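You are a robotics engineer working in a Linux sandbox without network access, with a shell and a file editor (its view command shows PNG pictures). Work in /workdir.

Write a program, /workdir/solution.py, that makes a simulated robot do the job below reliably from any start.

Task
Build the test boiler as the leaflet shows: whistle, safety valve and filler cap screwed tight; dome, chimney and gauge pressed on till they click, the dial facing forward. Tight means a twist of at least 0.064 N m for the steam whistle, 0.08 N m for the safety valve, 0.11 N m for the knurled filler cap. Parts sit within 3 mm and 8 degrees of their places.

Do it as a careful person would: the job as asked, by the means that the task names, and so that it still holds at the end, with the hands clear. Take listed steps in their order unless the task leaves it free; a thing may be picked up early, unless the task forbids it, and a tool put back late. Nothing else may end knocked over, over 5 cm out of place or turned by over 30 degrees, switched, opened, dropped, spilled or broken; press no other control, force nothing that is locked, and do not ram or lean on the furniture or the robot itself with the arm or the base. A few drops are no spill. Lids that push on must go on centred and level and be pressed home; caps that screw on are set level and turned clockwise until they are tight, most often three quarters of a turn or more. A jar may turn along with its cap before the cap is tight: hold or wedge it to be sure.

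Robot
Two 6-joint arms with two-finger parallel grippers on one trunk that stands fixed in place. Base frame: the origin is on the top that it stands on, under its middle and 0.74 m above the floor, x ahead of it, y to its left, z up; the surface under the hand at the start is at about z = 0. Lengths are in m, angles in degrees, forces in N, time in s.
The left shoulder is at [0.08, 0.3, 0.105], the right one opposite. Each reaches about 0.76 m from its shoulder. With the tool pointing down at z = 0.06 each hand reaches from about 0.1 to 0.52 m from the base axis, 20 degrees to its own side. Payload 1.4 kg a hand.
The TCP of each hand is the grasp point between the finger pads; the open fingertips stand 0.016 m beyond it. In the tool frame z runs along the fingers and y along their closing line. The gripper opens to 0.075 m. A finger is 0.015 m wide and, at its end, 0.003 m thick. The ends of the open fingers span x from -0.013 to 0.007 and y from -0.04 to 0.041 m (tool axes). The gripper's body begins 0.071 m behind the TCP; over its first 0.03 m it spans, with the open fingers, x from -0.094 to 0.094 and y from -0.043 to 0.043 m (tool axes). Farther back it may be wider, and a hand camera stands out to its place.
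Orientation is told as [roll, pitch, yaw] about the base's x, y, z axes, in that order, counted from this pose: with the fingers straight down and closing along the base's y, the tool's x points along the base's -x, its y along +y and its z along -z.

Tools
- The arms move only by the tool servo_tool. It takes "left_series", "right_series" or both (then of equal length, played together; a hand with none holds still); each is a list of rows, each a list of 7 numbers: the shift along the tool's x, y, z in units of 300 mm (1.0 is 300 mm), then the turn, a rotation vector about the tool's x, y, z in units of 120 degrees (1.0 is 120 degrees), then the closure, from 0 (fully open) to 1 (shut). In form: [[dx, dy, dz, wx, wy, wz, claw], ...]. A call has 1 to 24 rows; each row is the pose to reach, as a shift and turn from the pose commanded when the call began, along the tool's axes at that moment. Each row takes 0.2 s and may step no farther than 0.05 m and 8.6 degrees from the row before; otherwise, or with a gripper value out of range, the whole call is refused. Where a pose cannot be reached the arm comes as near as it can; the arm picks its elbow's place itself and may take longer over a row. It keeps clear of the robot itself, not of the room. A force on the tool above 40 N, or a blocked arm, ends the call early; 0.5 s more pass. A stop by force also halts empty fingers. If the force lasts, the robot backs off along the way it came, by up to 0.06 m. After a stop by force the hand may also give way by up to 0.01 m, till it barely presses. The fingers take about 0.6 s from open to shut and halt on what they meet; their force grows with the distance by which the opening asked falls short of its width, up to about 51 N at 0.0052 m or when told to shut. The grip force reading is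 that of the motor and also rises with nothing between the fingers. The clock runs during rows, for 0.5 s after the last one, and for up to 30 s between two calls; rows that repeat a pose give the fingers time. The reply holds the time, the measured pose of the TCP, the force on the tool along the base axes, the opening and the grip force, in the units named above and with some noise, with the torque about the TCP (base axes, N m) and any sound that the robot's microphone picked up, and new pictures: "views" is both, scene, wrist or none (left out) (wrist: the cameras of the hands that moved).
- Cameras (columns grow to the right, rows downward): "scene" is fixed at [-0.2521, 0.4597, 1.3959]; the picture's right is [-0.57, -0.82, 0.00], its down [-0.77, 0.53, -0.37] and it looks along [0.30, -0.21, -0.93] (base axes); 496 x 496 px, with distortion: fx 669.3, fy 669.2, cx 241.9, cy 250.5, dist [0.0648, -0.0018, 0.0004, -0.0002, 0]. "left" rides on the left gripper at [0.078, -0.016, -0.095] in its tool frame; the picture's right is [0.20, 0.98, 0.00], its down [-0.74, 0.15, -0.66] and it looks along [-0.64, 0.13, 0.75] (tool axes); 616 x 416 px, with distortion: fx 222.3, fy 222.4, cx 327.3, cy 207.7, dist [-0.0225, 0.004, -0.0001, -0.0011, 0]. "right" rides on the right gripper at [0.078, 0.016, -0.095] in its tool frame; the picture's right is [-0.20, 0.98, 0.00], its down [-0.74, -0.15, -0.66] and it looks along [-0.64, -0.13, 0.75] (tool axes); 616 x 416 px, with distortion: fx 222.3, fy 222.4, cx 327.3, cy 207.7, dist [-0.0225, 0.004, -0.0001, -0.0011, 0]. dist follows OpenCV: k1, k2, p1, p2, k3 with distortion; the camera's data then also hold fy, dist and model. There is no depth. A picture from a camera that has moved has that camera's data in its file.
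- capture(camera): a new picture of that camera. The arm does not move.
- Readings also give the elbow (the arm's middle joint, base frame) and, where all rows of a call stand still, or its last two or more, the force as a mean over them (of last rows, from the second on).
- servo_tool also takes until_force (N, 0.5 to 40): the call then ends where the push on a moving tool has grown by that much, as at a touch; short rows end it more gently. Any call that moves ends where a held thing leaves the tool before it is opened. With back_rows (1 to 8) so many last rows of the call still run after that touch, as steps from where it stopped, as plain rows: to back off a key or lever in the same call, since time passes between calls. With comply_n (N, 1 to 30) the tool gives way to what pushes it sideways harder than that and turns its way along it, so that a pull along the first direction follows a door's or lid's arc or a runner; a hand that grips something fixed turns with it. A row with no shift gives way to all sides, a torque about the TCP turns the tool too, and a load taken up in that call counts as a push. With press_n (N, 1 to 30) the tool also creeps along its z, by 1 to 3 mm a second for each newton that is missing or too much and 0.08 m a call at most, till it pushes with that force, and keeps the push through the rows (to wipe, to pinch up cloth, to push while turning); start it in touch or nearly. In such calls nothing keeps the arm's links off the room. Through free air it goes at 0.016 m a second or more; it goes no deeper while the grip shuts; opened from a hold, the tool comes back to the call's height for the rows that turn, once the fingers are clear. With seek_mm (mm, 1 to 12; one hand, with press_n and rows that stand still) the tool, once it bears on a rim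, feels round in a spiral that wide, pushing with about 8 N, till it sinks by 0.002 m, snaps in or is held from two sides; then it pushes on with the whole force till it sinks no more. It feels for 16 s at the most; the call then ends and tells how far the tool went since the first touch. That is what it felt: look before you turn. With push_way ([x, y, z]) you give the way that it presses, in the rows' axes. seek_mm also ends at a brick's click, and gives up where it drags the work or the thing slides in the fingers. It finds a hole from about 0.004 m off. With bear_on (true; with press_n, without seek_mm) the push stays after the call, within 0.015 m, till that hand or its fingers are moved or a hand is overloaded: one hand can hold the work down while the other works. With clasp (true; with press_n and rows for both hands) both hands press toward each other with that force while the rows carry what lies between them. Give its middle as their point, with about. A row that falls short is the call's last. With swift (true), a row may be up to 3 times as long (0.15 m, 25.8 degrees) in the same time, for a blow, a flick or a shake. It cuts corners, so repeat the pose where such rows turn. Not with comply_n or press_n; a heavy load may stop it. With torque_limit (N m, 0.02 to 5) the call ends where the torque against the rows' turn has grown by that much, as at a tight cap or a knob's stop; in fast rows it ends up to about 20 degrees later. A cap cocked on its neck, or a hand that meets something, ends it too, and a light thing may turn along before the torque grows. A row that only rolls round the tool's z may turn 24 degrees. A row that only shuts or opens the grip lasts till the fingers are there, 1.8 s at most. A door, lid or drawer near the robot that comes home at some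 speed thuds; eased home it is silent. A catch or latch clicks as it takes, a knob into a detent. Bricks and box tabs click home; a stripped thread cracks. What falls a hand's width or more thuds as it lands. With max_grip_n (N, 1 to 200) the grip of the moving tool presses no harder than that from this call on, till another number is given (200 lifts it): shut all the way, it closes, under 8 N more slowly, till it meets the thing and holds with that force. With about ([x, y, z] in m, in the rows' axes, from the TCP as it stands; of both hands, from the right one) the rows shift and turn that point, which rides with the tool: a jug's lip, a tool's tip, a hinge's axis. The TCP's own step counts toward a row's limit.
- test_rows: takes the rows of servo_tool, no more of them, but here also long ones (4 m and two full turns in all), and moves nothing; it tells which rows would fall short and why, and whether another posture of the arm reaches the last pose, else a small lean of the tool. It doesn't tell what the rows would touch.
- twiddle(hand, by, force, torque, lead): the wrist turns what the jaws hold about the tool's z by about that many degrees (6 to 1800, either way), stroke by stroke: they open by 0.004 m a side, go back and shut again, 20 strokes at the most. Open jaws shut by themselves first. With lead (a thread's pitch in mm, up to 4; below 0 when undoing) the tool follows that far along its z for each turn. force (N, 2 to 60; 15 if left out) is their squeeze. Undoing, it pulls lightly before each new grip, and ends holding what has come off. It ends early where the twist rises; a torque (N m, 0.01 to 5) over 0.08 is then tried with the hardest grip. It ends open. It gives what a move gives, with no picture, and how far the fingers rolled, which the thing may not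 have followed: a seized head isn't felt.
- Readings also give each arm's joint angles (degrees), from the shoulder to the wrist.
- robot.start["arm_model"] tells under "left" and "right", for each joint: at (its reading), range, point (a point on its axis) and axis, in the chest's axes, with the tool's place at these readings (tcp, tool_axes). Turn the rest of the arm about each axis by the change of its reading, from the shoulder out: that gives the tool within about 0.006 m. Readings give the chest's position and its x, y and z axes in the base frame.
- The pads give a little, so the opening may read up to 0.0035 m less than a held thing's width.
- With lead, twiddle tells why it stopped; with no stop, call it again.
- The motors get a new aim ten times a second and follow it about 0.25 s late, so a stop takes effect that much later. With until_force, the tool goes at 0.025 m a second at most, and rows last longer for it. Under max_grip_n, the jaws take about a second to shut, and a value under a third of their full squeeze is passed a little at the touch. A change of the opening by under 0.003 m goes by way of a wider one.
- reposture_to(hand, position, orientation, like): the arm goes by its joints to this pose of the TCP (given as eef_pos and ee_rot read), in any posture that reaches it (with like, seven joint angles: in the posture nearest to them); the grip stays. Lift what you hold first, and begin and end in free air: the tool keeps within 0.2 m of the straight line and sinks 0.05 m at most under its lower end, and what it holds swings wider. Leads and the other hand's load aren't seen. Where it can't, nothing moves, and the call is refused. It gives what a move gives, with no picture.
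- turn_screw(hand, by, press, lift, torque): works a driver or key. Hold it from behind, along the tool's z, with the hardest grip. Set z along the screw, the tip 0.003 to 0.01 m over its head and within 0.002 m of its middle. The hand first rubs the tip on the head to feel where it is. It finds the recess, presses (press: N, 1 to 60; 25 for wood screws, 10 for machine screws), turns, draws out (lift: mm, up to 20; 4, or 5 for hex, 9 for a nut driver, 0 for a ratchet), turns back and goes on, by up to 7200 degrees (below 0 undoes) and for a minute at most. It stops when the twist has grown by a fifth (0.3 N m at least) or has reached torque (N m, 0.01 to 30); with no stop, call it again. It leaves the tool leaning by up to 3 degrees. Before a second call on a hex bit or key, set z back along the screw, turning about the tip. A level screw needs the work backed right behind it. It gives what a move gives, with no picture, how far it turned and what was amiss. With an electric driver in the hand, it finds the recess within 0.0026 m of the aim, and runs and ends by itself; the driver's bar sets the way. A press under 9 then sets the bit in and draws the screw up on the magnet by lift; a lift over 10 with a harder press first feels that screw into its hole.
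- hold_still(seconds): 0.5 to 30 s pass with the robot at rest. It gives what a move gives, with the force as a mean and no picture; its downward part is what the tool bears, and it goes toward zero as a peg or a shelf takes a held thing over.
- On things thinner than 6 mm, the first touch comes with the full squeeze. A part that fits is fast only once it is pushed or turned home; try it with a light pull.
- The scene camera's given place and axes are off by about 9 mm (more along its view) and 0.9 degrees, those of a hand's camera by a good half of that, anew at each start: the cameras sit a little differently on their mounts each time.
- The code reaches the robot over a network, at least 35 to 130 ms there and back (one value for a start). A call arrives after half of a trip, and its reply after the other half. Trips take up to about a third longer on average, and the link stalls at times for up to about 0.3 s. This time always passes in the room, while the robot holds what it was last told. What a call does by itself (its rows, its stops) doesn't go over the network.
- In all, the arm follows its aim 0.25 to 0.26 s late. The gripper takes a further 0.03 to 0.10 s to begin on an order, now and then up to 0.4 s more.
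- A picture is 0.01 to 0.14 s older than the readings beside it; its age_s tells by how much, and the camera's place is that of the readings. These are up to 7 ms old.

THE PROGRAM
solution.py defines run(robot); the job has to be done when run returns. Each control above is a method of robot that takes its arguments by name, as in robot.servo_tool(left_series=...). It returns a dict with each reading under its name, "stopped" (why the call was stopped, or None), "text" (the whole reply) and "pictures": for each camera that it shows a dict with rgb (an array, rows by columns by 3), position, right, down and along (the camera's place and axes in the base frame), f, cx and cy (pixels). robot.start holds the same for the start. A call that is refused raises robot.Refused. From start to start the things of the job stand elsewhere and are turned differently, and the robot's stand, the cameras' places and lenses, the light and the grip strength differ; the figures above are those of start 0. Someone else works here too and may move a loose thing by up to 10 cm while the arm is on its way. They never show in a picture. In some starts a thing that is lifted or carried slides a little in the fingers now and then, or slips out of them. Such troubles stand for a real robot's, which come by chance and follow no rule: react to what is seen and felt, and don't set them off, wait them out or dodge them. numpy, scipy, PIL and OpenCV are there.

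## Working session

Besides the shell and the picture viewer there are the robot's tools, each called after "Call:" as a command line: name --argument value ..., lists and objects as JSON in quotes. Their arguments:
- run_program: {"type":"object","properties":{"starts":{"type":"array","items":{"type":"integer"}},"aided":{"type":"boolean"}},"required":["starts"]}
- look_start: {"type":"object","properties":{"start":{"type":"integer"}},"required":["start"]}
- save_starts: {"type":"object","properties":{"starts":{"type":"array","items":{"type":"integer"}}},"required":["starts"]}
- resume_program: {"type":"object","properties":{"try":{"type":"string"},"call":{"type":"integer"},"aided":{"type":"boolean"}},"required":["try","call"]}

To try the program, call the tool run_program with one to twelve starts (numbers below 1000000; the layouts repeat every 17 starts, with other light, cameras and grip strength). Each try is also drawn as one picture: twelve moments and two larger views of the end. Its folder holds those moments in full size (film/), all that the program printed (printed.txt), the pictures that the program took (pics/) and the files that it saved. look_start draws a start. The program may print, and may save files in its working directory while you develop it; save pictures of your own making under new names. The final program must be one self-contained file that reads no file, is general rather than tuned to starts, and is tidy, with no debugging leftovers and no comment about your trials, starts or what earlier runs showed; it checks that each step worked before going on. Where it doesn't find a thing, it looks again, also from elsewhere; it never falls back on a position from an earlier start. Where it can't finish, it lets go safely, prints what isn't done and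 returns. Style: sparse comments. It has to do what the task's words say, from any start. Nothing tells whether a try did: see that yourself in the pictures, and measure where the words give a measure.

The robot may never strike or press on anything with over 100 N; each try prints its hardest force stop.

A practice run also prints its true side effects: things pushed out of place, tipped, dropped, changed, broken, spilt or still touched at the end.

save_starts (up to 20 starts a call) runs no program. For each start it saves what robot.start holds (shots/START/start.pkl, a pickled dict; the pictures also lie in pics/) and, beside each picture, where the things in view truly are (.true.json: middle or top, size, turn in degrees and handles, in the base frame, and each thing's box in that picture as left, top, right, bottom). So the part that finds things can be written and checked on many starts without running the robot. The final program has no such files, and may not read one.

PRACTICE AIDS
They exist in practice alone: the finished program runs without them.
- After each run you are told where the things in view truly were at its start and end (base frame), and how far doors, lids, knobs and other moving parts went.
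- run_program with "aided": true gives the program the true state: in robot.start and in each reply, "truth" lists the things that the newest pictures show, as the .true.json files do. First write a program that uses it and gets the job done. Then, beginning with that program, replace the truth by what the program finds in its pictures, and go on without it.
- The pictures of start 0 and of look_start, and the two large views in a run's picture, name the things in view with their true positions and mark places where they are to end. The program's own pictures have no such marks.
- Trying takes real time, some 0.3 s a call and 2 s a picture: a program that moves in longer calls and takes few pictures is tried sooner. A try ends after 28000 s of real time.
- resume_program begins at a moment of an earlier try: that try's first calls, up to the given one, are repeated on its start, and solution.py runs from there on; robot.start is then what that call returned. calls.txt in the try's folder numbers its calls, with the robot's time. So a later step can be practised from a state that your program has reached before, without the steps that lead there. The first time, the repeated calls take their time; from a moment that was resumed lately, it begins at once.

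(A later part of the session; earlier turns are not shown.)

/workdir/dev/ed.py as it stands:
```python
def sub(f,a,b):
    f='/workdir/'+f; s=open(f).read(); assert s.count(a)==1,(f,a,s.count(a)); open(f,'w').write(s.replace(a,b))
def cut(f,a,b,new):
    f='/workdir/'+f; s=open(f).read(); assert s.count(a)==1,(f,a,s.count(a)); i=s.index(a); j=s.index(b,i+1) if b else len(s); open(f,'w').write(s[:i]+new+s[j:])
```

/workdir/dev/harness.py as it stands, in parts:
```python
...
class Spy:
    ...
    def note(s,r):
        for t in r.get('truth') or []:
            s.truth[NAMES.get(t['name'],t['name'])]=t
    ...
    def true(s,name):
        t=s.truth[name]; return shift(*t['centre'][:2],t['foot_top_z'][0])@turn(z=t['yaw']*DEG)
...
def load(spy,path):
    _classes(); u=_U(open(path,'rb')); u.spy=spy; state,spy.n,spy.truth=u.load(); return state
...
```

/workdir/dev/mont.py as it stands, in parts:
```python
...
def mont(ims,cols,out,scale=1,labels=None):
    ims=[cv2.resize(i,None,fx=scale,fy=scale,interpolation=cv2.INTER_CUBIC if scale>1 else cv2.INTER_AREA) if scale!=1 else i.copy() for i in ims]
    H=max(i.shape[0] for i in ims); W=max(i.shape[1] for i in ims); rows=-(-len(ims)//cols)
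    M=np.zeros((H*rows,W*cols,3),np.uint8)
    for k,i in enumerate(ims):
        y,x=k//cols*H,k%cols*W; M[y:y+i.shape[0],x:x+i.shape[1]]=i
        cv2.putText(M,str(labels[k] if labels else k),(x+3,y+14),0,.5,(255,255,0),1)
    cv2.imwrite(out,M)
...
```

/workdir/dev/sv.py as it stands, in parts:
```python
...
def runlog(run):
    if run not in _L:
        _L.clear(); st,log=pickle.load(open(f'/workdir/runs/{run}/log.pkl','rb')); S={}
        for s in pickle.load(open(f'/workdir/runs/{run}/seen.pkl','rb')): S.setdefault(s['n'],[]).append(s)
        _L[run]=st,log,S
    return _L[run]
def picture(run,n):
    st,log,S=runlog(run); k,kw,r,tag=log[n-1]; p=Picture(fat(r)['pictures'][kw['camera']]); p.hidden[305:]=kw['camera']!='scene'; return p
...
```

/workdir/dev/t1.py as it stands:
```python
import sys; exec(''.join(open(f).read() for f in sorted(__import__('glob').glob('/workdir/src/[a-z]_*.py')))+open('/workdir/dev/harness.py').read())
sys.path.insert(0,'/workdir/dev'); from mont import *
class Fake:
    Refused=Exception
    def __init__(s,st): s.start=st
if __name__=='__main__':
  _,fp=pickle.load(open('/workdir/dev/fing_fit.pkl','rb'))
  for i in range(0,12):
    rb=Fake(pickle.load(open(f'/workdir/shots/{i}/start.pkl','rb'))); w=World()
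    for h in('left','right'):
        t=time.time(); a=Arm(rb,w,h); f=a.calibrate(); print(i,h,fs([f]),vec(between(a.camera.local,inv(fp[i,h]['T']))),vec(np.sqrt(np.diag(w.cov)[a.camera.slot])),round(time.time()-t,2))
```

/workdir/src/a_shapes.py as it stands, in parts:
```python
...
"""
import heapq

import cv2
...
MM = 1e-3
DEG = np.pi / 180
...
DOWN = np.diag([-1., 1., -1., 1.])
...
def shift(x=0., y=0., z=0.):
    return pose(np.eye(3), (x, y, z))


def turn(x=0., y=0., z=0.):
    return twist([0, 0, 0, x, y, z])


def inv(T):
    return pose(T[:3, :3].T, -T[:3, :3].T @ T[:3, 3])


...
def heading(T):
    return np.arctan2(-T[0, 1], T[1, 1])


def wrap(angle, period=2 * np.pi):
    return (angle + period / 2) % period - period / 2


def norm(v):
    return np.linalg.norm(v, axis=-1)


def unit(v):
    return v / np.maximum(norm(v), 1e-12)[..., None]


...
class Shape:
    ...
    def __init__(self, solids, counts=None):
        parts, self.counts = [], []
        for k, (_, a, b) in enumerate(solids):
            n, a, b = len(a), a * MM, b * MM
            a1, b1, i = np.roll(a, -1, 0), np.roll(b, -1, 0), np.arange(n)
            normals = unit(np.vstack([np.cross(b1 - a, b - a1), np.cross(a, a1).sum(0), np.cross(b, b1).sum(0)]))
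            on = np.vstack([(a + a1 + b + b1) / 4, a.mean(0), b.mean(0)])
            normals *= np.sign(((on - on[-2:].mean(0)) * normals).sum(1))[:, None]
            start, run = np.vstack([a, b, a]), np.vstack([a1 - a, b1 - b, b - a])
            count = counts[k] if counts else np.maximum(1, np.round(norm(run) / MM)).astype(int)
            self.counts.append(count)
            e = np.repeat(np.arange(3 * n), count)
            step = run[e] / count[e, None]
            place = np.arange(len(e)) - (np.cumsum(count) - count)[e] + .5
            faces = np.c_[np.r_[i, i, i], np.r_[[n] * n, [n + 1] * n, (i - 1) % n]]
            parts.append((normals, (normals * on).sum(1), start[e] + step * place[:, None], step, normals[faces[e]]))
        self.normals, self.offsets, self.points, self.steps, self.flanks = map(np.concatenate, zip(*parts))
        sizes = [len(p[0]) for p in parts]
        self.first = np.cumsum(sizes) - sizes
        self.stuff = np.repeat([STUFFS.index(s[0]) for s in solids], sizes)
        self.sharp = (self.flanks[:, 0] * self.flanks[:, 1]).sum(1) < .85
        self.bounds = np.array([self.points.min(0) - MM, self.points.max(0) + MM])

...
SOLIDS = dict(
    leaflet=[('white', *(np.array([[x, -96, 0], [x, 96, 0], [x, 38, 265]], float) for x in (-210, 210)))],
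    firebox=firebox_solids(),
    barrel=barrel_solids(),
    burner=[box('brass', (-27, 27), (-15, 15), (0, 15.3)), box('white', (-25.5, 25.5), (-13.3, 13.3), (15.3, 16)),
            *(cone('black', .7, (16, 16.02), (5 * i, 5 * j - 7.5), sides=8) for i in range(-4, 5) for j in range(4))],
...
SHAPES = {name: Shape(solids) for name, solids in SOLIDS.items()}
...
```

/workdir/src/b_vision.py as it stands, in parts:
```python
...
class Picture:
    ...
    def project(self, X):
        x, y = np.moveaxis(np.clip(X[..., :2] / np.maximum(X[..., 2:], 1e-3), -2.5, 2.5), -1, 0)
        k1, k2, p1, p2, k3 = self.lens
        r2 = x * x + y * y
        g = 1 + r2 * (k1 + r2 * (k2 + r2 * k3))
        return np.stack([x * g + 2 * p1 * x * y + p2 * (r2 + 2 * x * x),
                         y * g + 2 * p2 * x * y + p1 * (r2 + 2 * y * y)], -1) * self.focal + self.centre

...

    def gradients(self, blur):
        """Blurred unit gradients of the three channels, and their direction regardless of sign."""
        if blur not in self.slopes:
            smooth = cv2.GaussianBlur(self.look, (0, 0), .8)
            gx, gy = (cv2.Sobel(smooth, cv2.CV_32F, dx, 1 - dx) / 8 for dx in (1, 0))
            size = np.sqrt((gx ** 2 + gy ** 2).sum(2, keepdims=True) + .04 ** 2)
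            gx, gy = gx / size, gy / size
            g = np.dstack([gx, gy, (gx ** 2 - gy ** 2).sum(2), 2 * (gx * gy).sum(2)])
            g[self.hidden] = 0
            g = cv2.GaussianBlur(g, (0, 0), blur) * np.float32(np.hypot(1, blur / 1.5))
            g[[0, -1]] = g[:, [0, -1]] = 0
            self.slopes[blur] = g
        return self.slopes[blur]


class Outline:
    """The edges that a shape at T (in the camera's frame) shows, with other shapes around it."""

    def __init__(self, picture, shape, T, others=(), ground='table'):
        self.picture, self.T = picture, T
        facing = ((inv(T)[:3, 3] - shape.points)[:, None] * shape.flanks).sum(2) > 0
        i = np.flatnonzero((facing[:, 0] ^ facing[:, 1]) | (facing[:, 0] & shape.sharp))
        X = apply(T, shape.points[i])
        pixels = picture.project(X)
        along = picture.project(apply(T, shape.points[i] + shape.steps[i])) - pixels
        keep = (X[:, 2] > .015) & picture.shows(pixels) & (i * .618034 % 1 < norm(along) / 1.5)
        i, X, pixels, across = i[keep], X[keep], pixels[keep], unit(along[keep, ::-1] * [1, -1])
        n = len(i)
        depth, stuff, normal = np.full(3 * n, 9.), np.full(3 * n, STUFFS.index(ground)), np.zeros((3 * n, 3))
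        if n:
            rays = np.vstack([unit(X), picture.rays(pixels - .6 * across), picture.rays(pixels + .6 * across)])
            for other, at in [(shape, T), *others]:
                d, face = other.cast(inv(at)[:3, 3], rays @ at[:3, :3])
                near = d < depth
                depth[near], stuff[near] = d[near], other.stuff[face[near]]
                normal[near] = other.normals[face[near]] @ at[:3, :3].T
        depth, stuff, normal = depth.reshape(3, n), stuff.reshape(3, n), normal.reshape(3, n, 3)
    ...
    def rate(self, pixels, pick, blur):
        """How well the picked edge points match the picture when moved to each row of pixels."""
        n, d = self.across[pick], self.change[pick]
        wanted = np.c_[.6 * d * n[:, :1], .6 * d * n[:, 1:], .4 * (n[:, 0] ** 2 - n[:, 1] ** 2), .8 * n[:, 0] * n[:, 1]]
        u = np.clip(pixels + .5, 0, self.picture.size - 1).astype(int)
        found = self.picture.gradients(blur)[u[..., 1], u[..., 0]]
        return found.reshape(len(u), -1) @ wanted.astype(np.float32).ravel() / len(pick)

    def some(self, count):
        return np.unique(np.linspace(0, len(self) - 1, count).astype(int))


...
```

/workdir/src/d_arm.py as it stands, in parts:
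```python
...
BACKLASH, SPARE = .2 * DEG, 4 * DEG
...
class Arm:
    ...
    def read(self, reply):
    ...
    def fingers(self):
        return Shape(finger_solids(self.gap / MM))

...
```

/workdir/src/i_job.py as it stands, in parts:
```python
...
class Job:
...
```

View /workdir/v/031_start62.png

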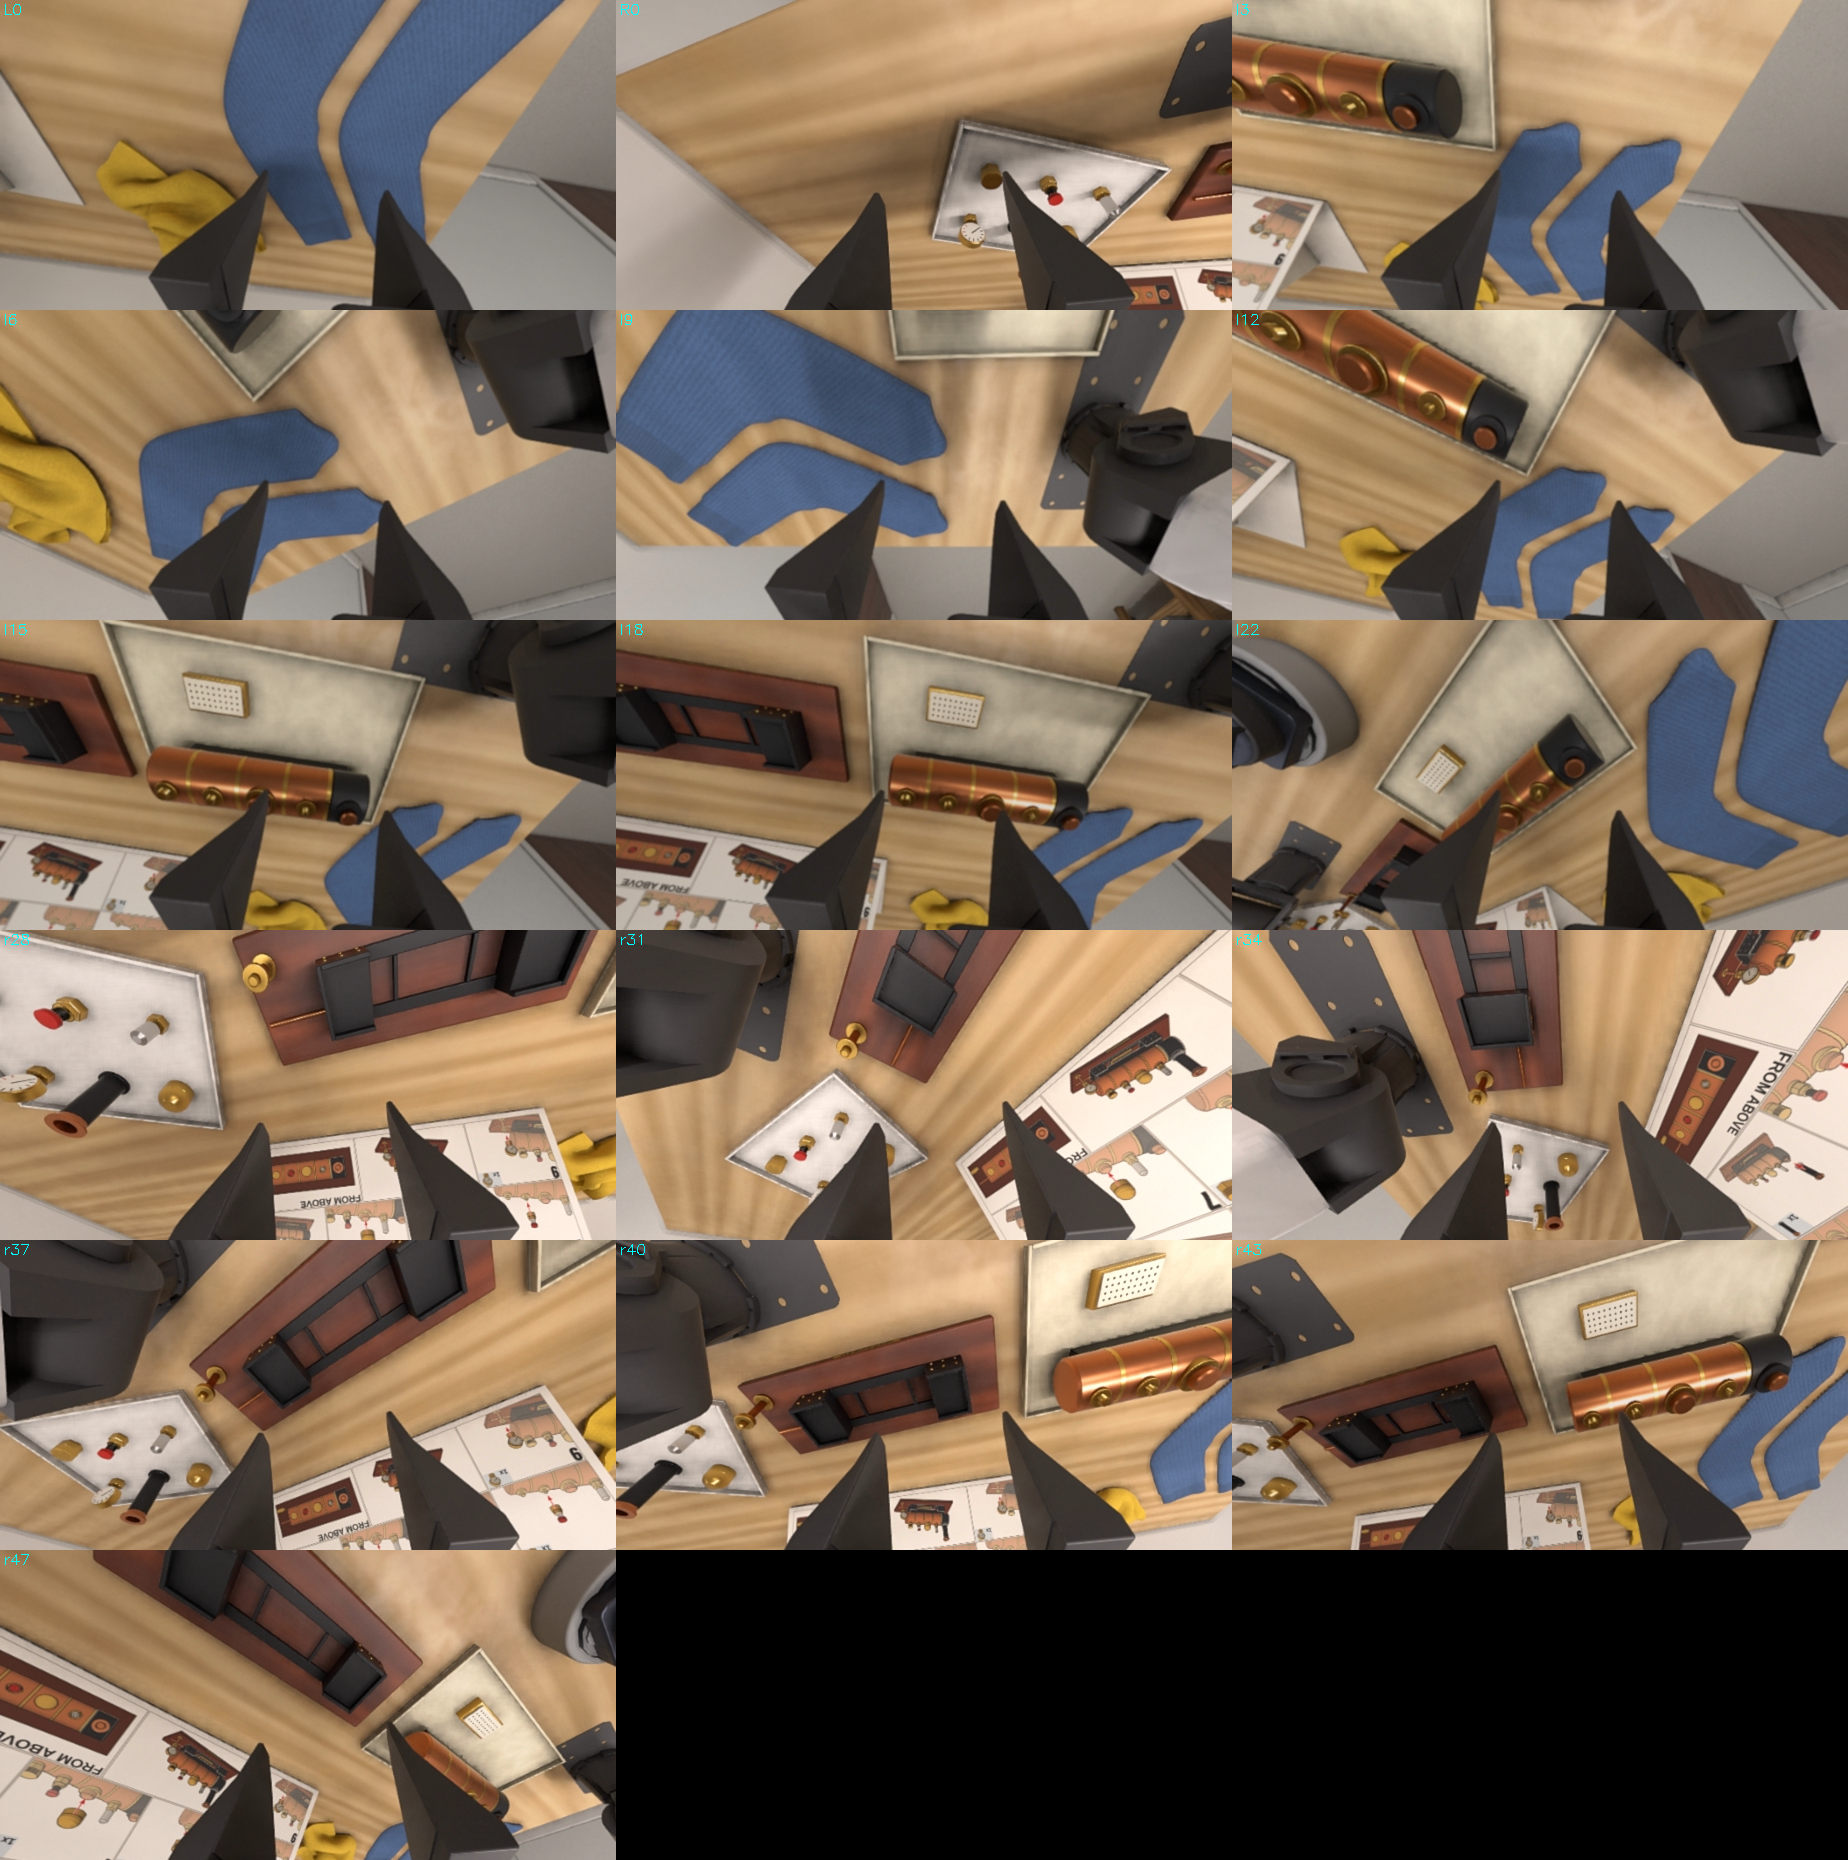

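```bash
cd /workdir; cp -r src /tmp/src_031; cat > /tmp/e1.py <<'E'
exec(open('/workdir/dev/ed.py').read())
cut('src/b_vision.py','    def gradients(self, blur):','class Outline:','''    def gradients(self, blur):
        """Blurred unit gradients of the three channels, and their direction regardless of sign."""
        if blur not in self.slopes:
            smooth = cv2.GaussianBlur(self.look, (0, 0), .8)
            gx, gy = (cv2.Sobel(smooth, cv2.CV_32F, dx, 1 - dx) / 8 for dx in (1, 0))
            size = np.sqrt((gx ** 2 + gy ** 2).sum(2, keepdims=True) + .04 ** 2)
            gx, gy = gx / size, gy / size
            g = np.dstack([gx, gy, (gx ** 2 - gy ** 2).sum(2), 2 * (gx * gy).sum(2)])
            g[self.hidden] = 0
            g = cv2.GaussianBlur(g, (0, 0), blur) * np.float32(np.hypot(1, blur / 1.5))
            g[[0, -1]] = g[:, [0, -1]] = 0
            self.slopes[blur] = g
        return self.slopes[blur]

    def slopes_at(self, pixels, blur):
        u = np.clip(pixels + .5, 0, self.size - 1).astype(int)
        return self.gradients(blur)[u[..., 1], u[..., 0]]

    def without(self, items):
        """A copy in which these shapes, at their poses in the camera's frame, are blanked out."""
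        rest, mask = copy.copy(self), np.zeros(self.hidden.shape, np.uint8)
        for shape, T in items:
            for X in (apply(T, points) for points in shape.pieces):
                if (X[:, 2] > .015).any():
                    cv2.fillConvexPoly(mask, cv2.convexHull(self.project(X[X[:, 2] > .015]).astype(np.int32)), 1)
        rest.hidden, rest.slopes = self.hidden | (cv2.dilate(mask, np.ones((7, 7))) > 0), {}
        return rest


def wanted_slopes(across, change):
    """What Picture.gradients holds at edges with these directions and changes of colour."""
    x, y = across[..., :1], across[..., 1:]
    return np.concatenate([.6 * change * x, .6 * change * y, .4 * (x * x - y * y), .8 * x * y], -1, dtype=np.float32)


''')
cut('src/b_vision.py','        n, d = self.across[pick], self.change[pick]','    def some(','''        wanted = wanted_slopes(self.across[pick], self.change[pick])
        return self.picture.slopes_at(pixels, blur).reshape(len(pixels), -1) @ wanted.ravel() / len(pick)

''')
sub('src/a_shapes.py','import heapq\n','import copy\nimport heapq\nfrom contextlib import contextmanager\nfrom functools import lru_cache\n')
sub('src/a_shapes.py',"        sizes = [len(p[0]) for p in parts]\n","        self.pieces, sizes = [p[2] for p in parts], [len(p[0]) for p in parts]\n")
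open('/workdir/src/b_vision.py','a').write('''
PLAIN = Picture(dict(rgb=np.zeros((700, 700, 3)), f=222, cx=350, cy=350, position=(0, 0, 0),
                     right=(1, 0, 0), down=(0, 1, 0), along=(0, 0, 1)))
ASPECT = 15 * DEG


@lru_cache(None)
def aspect(shape, ground, azimuth, slant, count):
    """Points, directions and changes of colour along the edges that a shape shows from one side."""
    distance = .2 + .3 * norm(np.ptp(shape.bounds, axis=0))
    eye = shift(*shape.bounds.mean(0)) @ turn(z=azimuth * ASPECT) @ turn(y=slant * ASPECT) @ shift(z=distance) @ DOWN
    edges = Outline(PLAIN, shape, inv(eye), ground=ground)
    weight = np.cumsum(edges.contrast)
    pick = np.searchsorted(weight, (np.arange(count) + .5) * weight[-1] / count)
    return edges.points[pick], shape.steps[edges.index[pick]], edges.change[pick]


def rate_places(picture, camera, shape, ground, middles, yaws, blur, count):
    """How well the picture shows the shape standing with its middle at each of these places and yaws."""
    rates, view, away = np.zeros(len(yaws)), inv(camera), camera[:3, 3] - middles
    azimuths = np.round((np.arctan2(away[:, 1], away[:, 0]) - yaws) % (2 * np.pi) / ASPECT).astype(int)
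    keys = 100 * azimuths + np.round(np.arccos(unit(away)[:, 2]) / ASPECT).astype(int)
    for key in np.unique(keys):
        i = np.flatnonzero(keys == key)
        points, steps, change = aspect(shape, ground, key // 100, key % 100, count)
        R = view[:3, :3] @ Rotation.from_rotvec(yaws[i, None] * [0, 0, 1]).as_matrix()
        X = (points - shape.bounds.mean(0)) @ R.transpose(0, 2, 1) + apply(view, middles[i])[:, None]
        run = steps @ R.transpose(0, 2, 1)
        across = unit((run[..., :2] * X[..., 2:] - X[..., :2] * run[..., 2:])[..., ::-1] * [1e6, -1e6])
        rates[i] = np.einsum('nkc,nkc->n', picture.slopes_at(picture.project(X), blur), wanted_slopes(across, change)) / count
    return rates


def scan(picture, camera, shape, ground, floor, period, allowed):
    """The best few upright poses for a shape on the floor, with their rates; its yaw repeats after the period."""
    size = norm(np.ptp(shape.bounds, axis=0))
    pitch = int(np.clip(2 + size / .03, 3, 11))
    blur = round(pitch * .6)
    pixels = np.mgrid[:picture.size[0]:pitch, :picture.size[1]:pitch].reshape(2, -1).T
    rays = picture.rays(pixels) @ camera[:3, :3].T
    ranges = (floor + shape.bounds[:, 2].mean() - camera[2, 3]) / np.minimum(rays[:, 2], -.01)
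    middles = camera[:3, 3] + rays * ranges[:, None]
    busy = cv2.blur(norm(picture.gradients(1)[..., :6]), (25, 25))[pixels[:, 1], pixels[:, 0]]
    middles = middles[(ranges > 0) & (ranges < .42 + size / 2) & allowed(middles) & ((busy > .12) | (size > .1))]
    facing = np.arctan2(*(camera[:3, 3] - middles)[:, 1::-1].T)
    turns = np.linspace(0, period, int(period * size / (1.8 * MM * pitch)) + 1, endpoint=False)
    middles, yaws = np.repeat(middles, len(turns), 0), (facing[:, None] + turns).ravel()
    for count, keep in ((30, 1500), (120, 100)):
        rates = rate_places(picture, camera, shape, ground, middles, yaws, blur, count)
        best = np.argsort(-rates)[:keep]
        middles, yaws, rates = middles[best], yaws[best], rates[best]
    found = []
    for middle, yaw, rate in zip(middles, yaws, rates):
        T = shift(*middle) @ turn(z=yaw) @ shift(*-shape.bounds.mean(0))
        if len(found) < 3 and not any(alike(shape, period, T, other) for _, other in found):
            found.append((rate, T))
    return found


def alike(shape, period, A, B):
    size = norm(np.ptp(shape.bounds[:, :2], axis=0))
    return norm((A - B)[:2, 3]) < 8 * MM + .1 * size and (not period or abs(wrap(heading(A) - heading(B), period)) < .5)

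''')
E
python3 /tmp/e1.py; cat > dev/det.py <<'E'
# offline detection on run-031 views
exec(open('/workdir/dev/sv.py').read())
def views031(run):
    st,log,S=runlog(run); rb=Spy(Fake(st)); job=Job(rb); V=[]
    for k,(call,kw,r,tag) in enumerate(log):
        rb.note(r); rb.n=k+1
        if call=='servo_tool':
            a=job.arms[0 if 'left_series' in kw else 1]; q=a.q; a.read(r); a.slack=np.clip(a.slack+(a.q-q)/BACKLASH,-1,1)
        if call=='capture' and kw['camera']!='scene':
            a=job.arms[kw['camera']=='right']; a.picture=picture(run,k+1); a.extras=[(a.fingers(),inv(a.camera.local))]
            V.append((a,(a.q,a.slack,a.picture,a.extras)))
    return rb,job,V
E
cat > /tmp/d1.py <<'E'
exec(open('/workdir/dev/det.py').read())
PER=dict(firebox=360,barrel=360,leaflet=360,burner=180,gauge=360)
for run in sys.argv[1:]:
    rb,job,V=views031(run)
    for name in SOLIDS:
        t0=time.time(); line=''
        tr=rb.true(name)
        for k,(a,v) in enumerate(V):
            a.q,a.slack,pic,extras=v; cam=a.camera.pose
            f=scan(pic.without(extras),cam,SHAPES[name],'table' if name in('firebox','leaflet') else 'tray',0 if name in('firebox','leaflet') else .004,PER.get(name,0)*DEG,lambda m:(m[:,0]>.07)&(m[:,0]<.6))
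            ok=[norm((T-tr)[:2,3])<.04 and (name not in PER or abs(wrap(heading(T)-heading(tr),PER[name]*DEG))<.4) for r,T in f]
            line+=' '+','.join('%d%s'%(100*r,'*'*int(o)) for (r,T),o in zip(f[:2],ok))
        print('%-8s %.1fs'%(name,time.time()-t0),line,flush=True)
E
export OMP_NUM_THREADS=1; python3 /tmp/d1.py 031_start62 > /tmp/o1 & python3 /tmp/d1.py 031_start64 > /tmp/o2; wait; cat /tmp/o1 /tmp/o2
```

```text
leaflet  34.2s  30,25 18,17 19,19 30,28 41,36 42,38 41,36 29,29 27*,26 25,19 33,31 28,27 28,27 34,32
firebox  23.7s  42,41 28,28 28,26 43,33 39,39 85*,80 50*,43 66*,53 25,25 35,34 72*,68 83*,76 85,77 73,69*
barrel   41.1s  64*,55 25,25 16,16 57*,45 43,39* 50*,47 53*,42 21,21 21,19 18,18 22,21 36*,35 33,33* 24,23
burner   28.3s  26,26 22,21 15,14 27,25 42*,29 36*,23 26*,25 26,22 25,21 25,20 23,22 31*,25 38*,25 28*,24
whistle  3.6s  34,33 26,25 28,22 34,30 32,30 27,26 30,28 57*,57 53*,53 53*,42 56,53* 56,34* 33,25 31,28
valve    2.9s  28,26 23,22 18,17 29,27 30,24 24,22 35,29 72*,32 59*,32 34,31 65*,31 38,30 28,26 31,27
cap      2.9s  54,40 35,27 35,32 60,46 48,43 50,46 62,40 52,47 82*,44 72,47 55,47* 36,36 56,38 36,31
dome     2.7s  56,47 30,28 32,30 55,45 51,42 53,43 42,39 104*,49* 54,41 95*,55* 97*,50* 42,39 48,45 38,38
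chimney  2.7s  32,28 22,22 27,24 41,30 36,34 33,27 36,36 82*,38* 30,30 73*,40* 82*,38* 41,30 34,30 27,27
gauge    43.9s  45,43 40,39 46,45 51,44 45,44 47,46 47,44 65*,57 50,49 56,55 57,56 56,53 53,51 48,48
leaflet  36.3s  34,31 32,31 27,25 30,30 28,25 34*,33 35*,32 24,22 30,29 25,23 30,26 46,32 44,41 31,29
firebox  23.6s  83*,70 37,37 35,33 72*,64 81*,70 74*,64 76*,62 27,23 18,15 20,18 26,20 27,26 74*,64 40*,39
barrel   36.2s  63*,51 30*,27 50*,45 59*,49 53*,49 31,29 18,18 18,18 11,11 11,10 22,21 32,31 33,30 26,21
burner   26.5s  34*,24 31*,30 30,24 32*,26 29,26 33,32 23,22 24,21 23,14 14,14 25,21 33,31 28,25 33,28
whistle  3.5s  38,36 37,36 34,32 33,30 71*,32 57,57* 54,53* 35,32 20,16 20,20 31,30 62*,55 59,53* 58,42*
valve    3.4s  32,30 34,33 37,22 30,24 37,28 87*,37 63*,33 30,27 15,13 16,16 31,30 85*,47 80*,44 70*,43*
cap      3.4s  48,47 43,35 42,39 43,38 51,47 88*,60 46,39 55,38 22,21 23,22 50,36 97*,68 97*,65 62,54
dome     3.5s  48,43 46,41 52,43 44,44 104*,46 106*,60 35,34 50,31 22,19 26,19 64,57 101*,61 102*,56 78,53
chimney  2.9s  31,28 32,30 32,30 31,30 72*,34 91*,41 29,28 67*,24 17,17 23,22 93*,29 75*,34 55*,39 87*,36
gauge    41.5s  54,52 56,55 45,45 49,46 59,55 86*,72 63,62 83*,71 45,43 43,40 78*,62 70*,66 77*,71 88*,66
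```

```bash
cd /workdir; export OMP_NUM_THREADS=1; cat > /tmp/v2.py <<'E'
exec(open('/workdir/dev/t1.py').read().split("if __name__")[0])
ims=[];
for i in range(0,18):
    f=f'/workdir/shots/{i}/start.pkl'
    try: st=pickle.load(open(f,'rb'))
    except: continue
    ims.append(st['pictures']['scene']['rgb'][...,::-1])
mont(ims,6,'/workdir/v/scenes.png',.62)
E
python3 /tmp/v2.py
```

```text
(no output)
```

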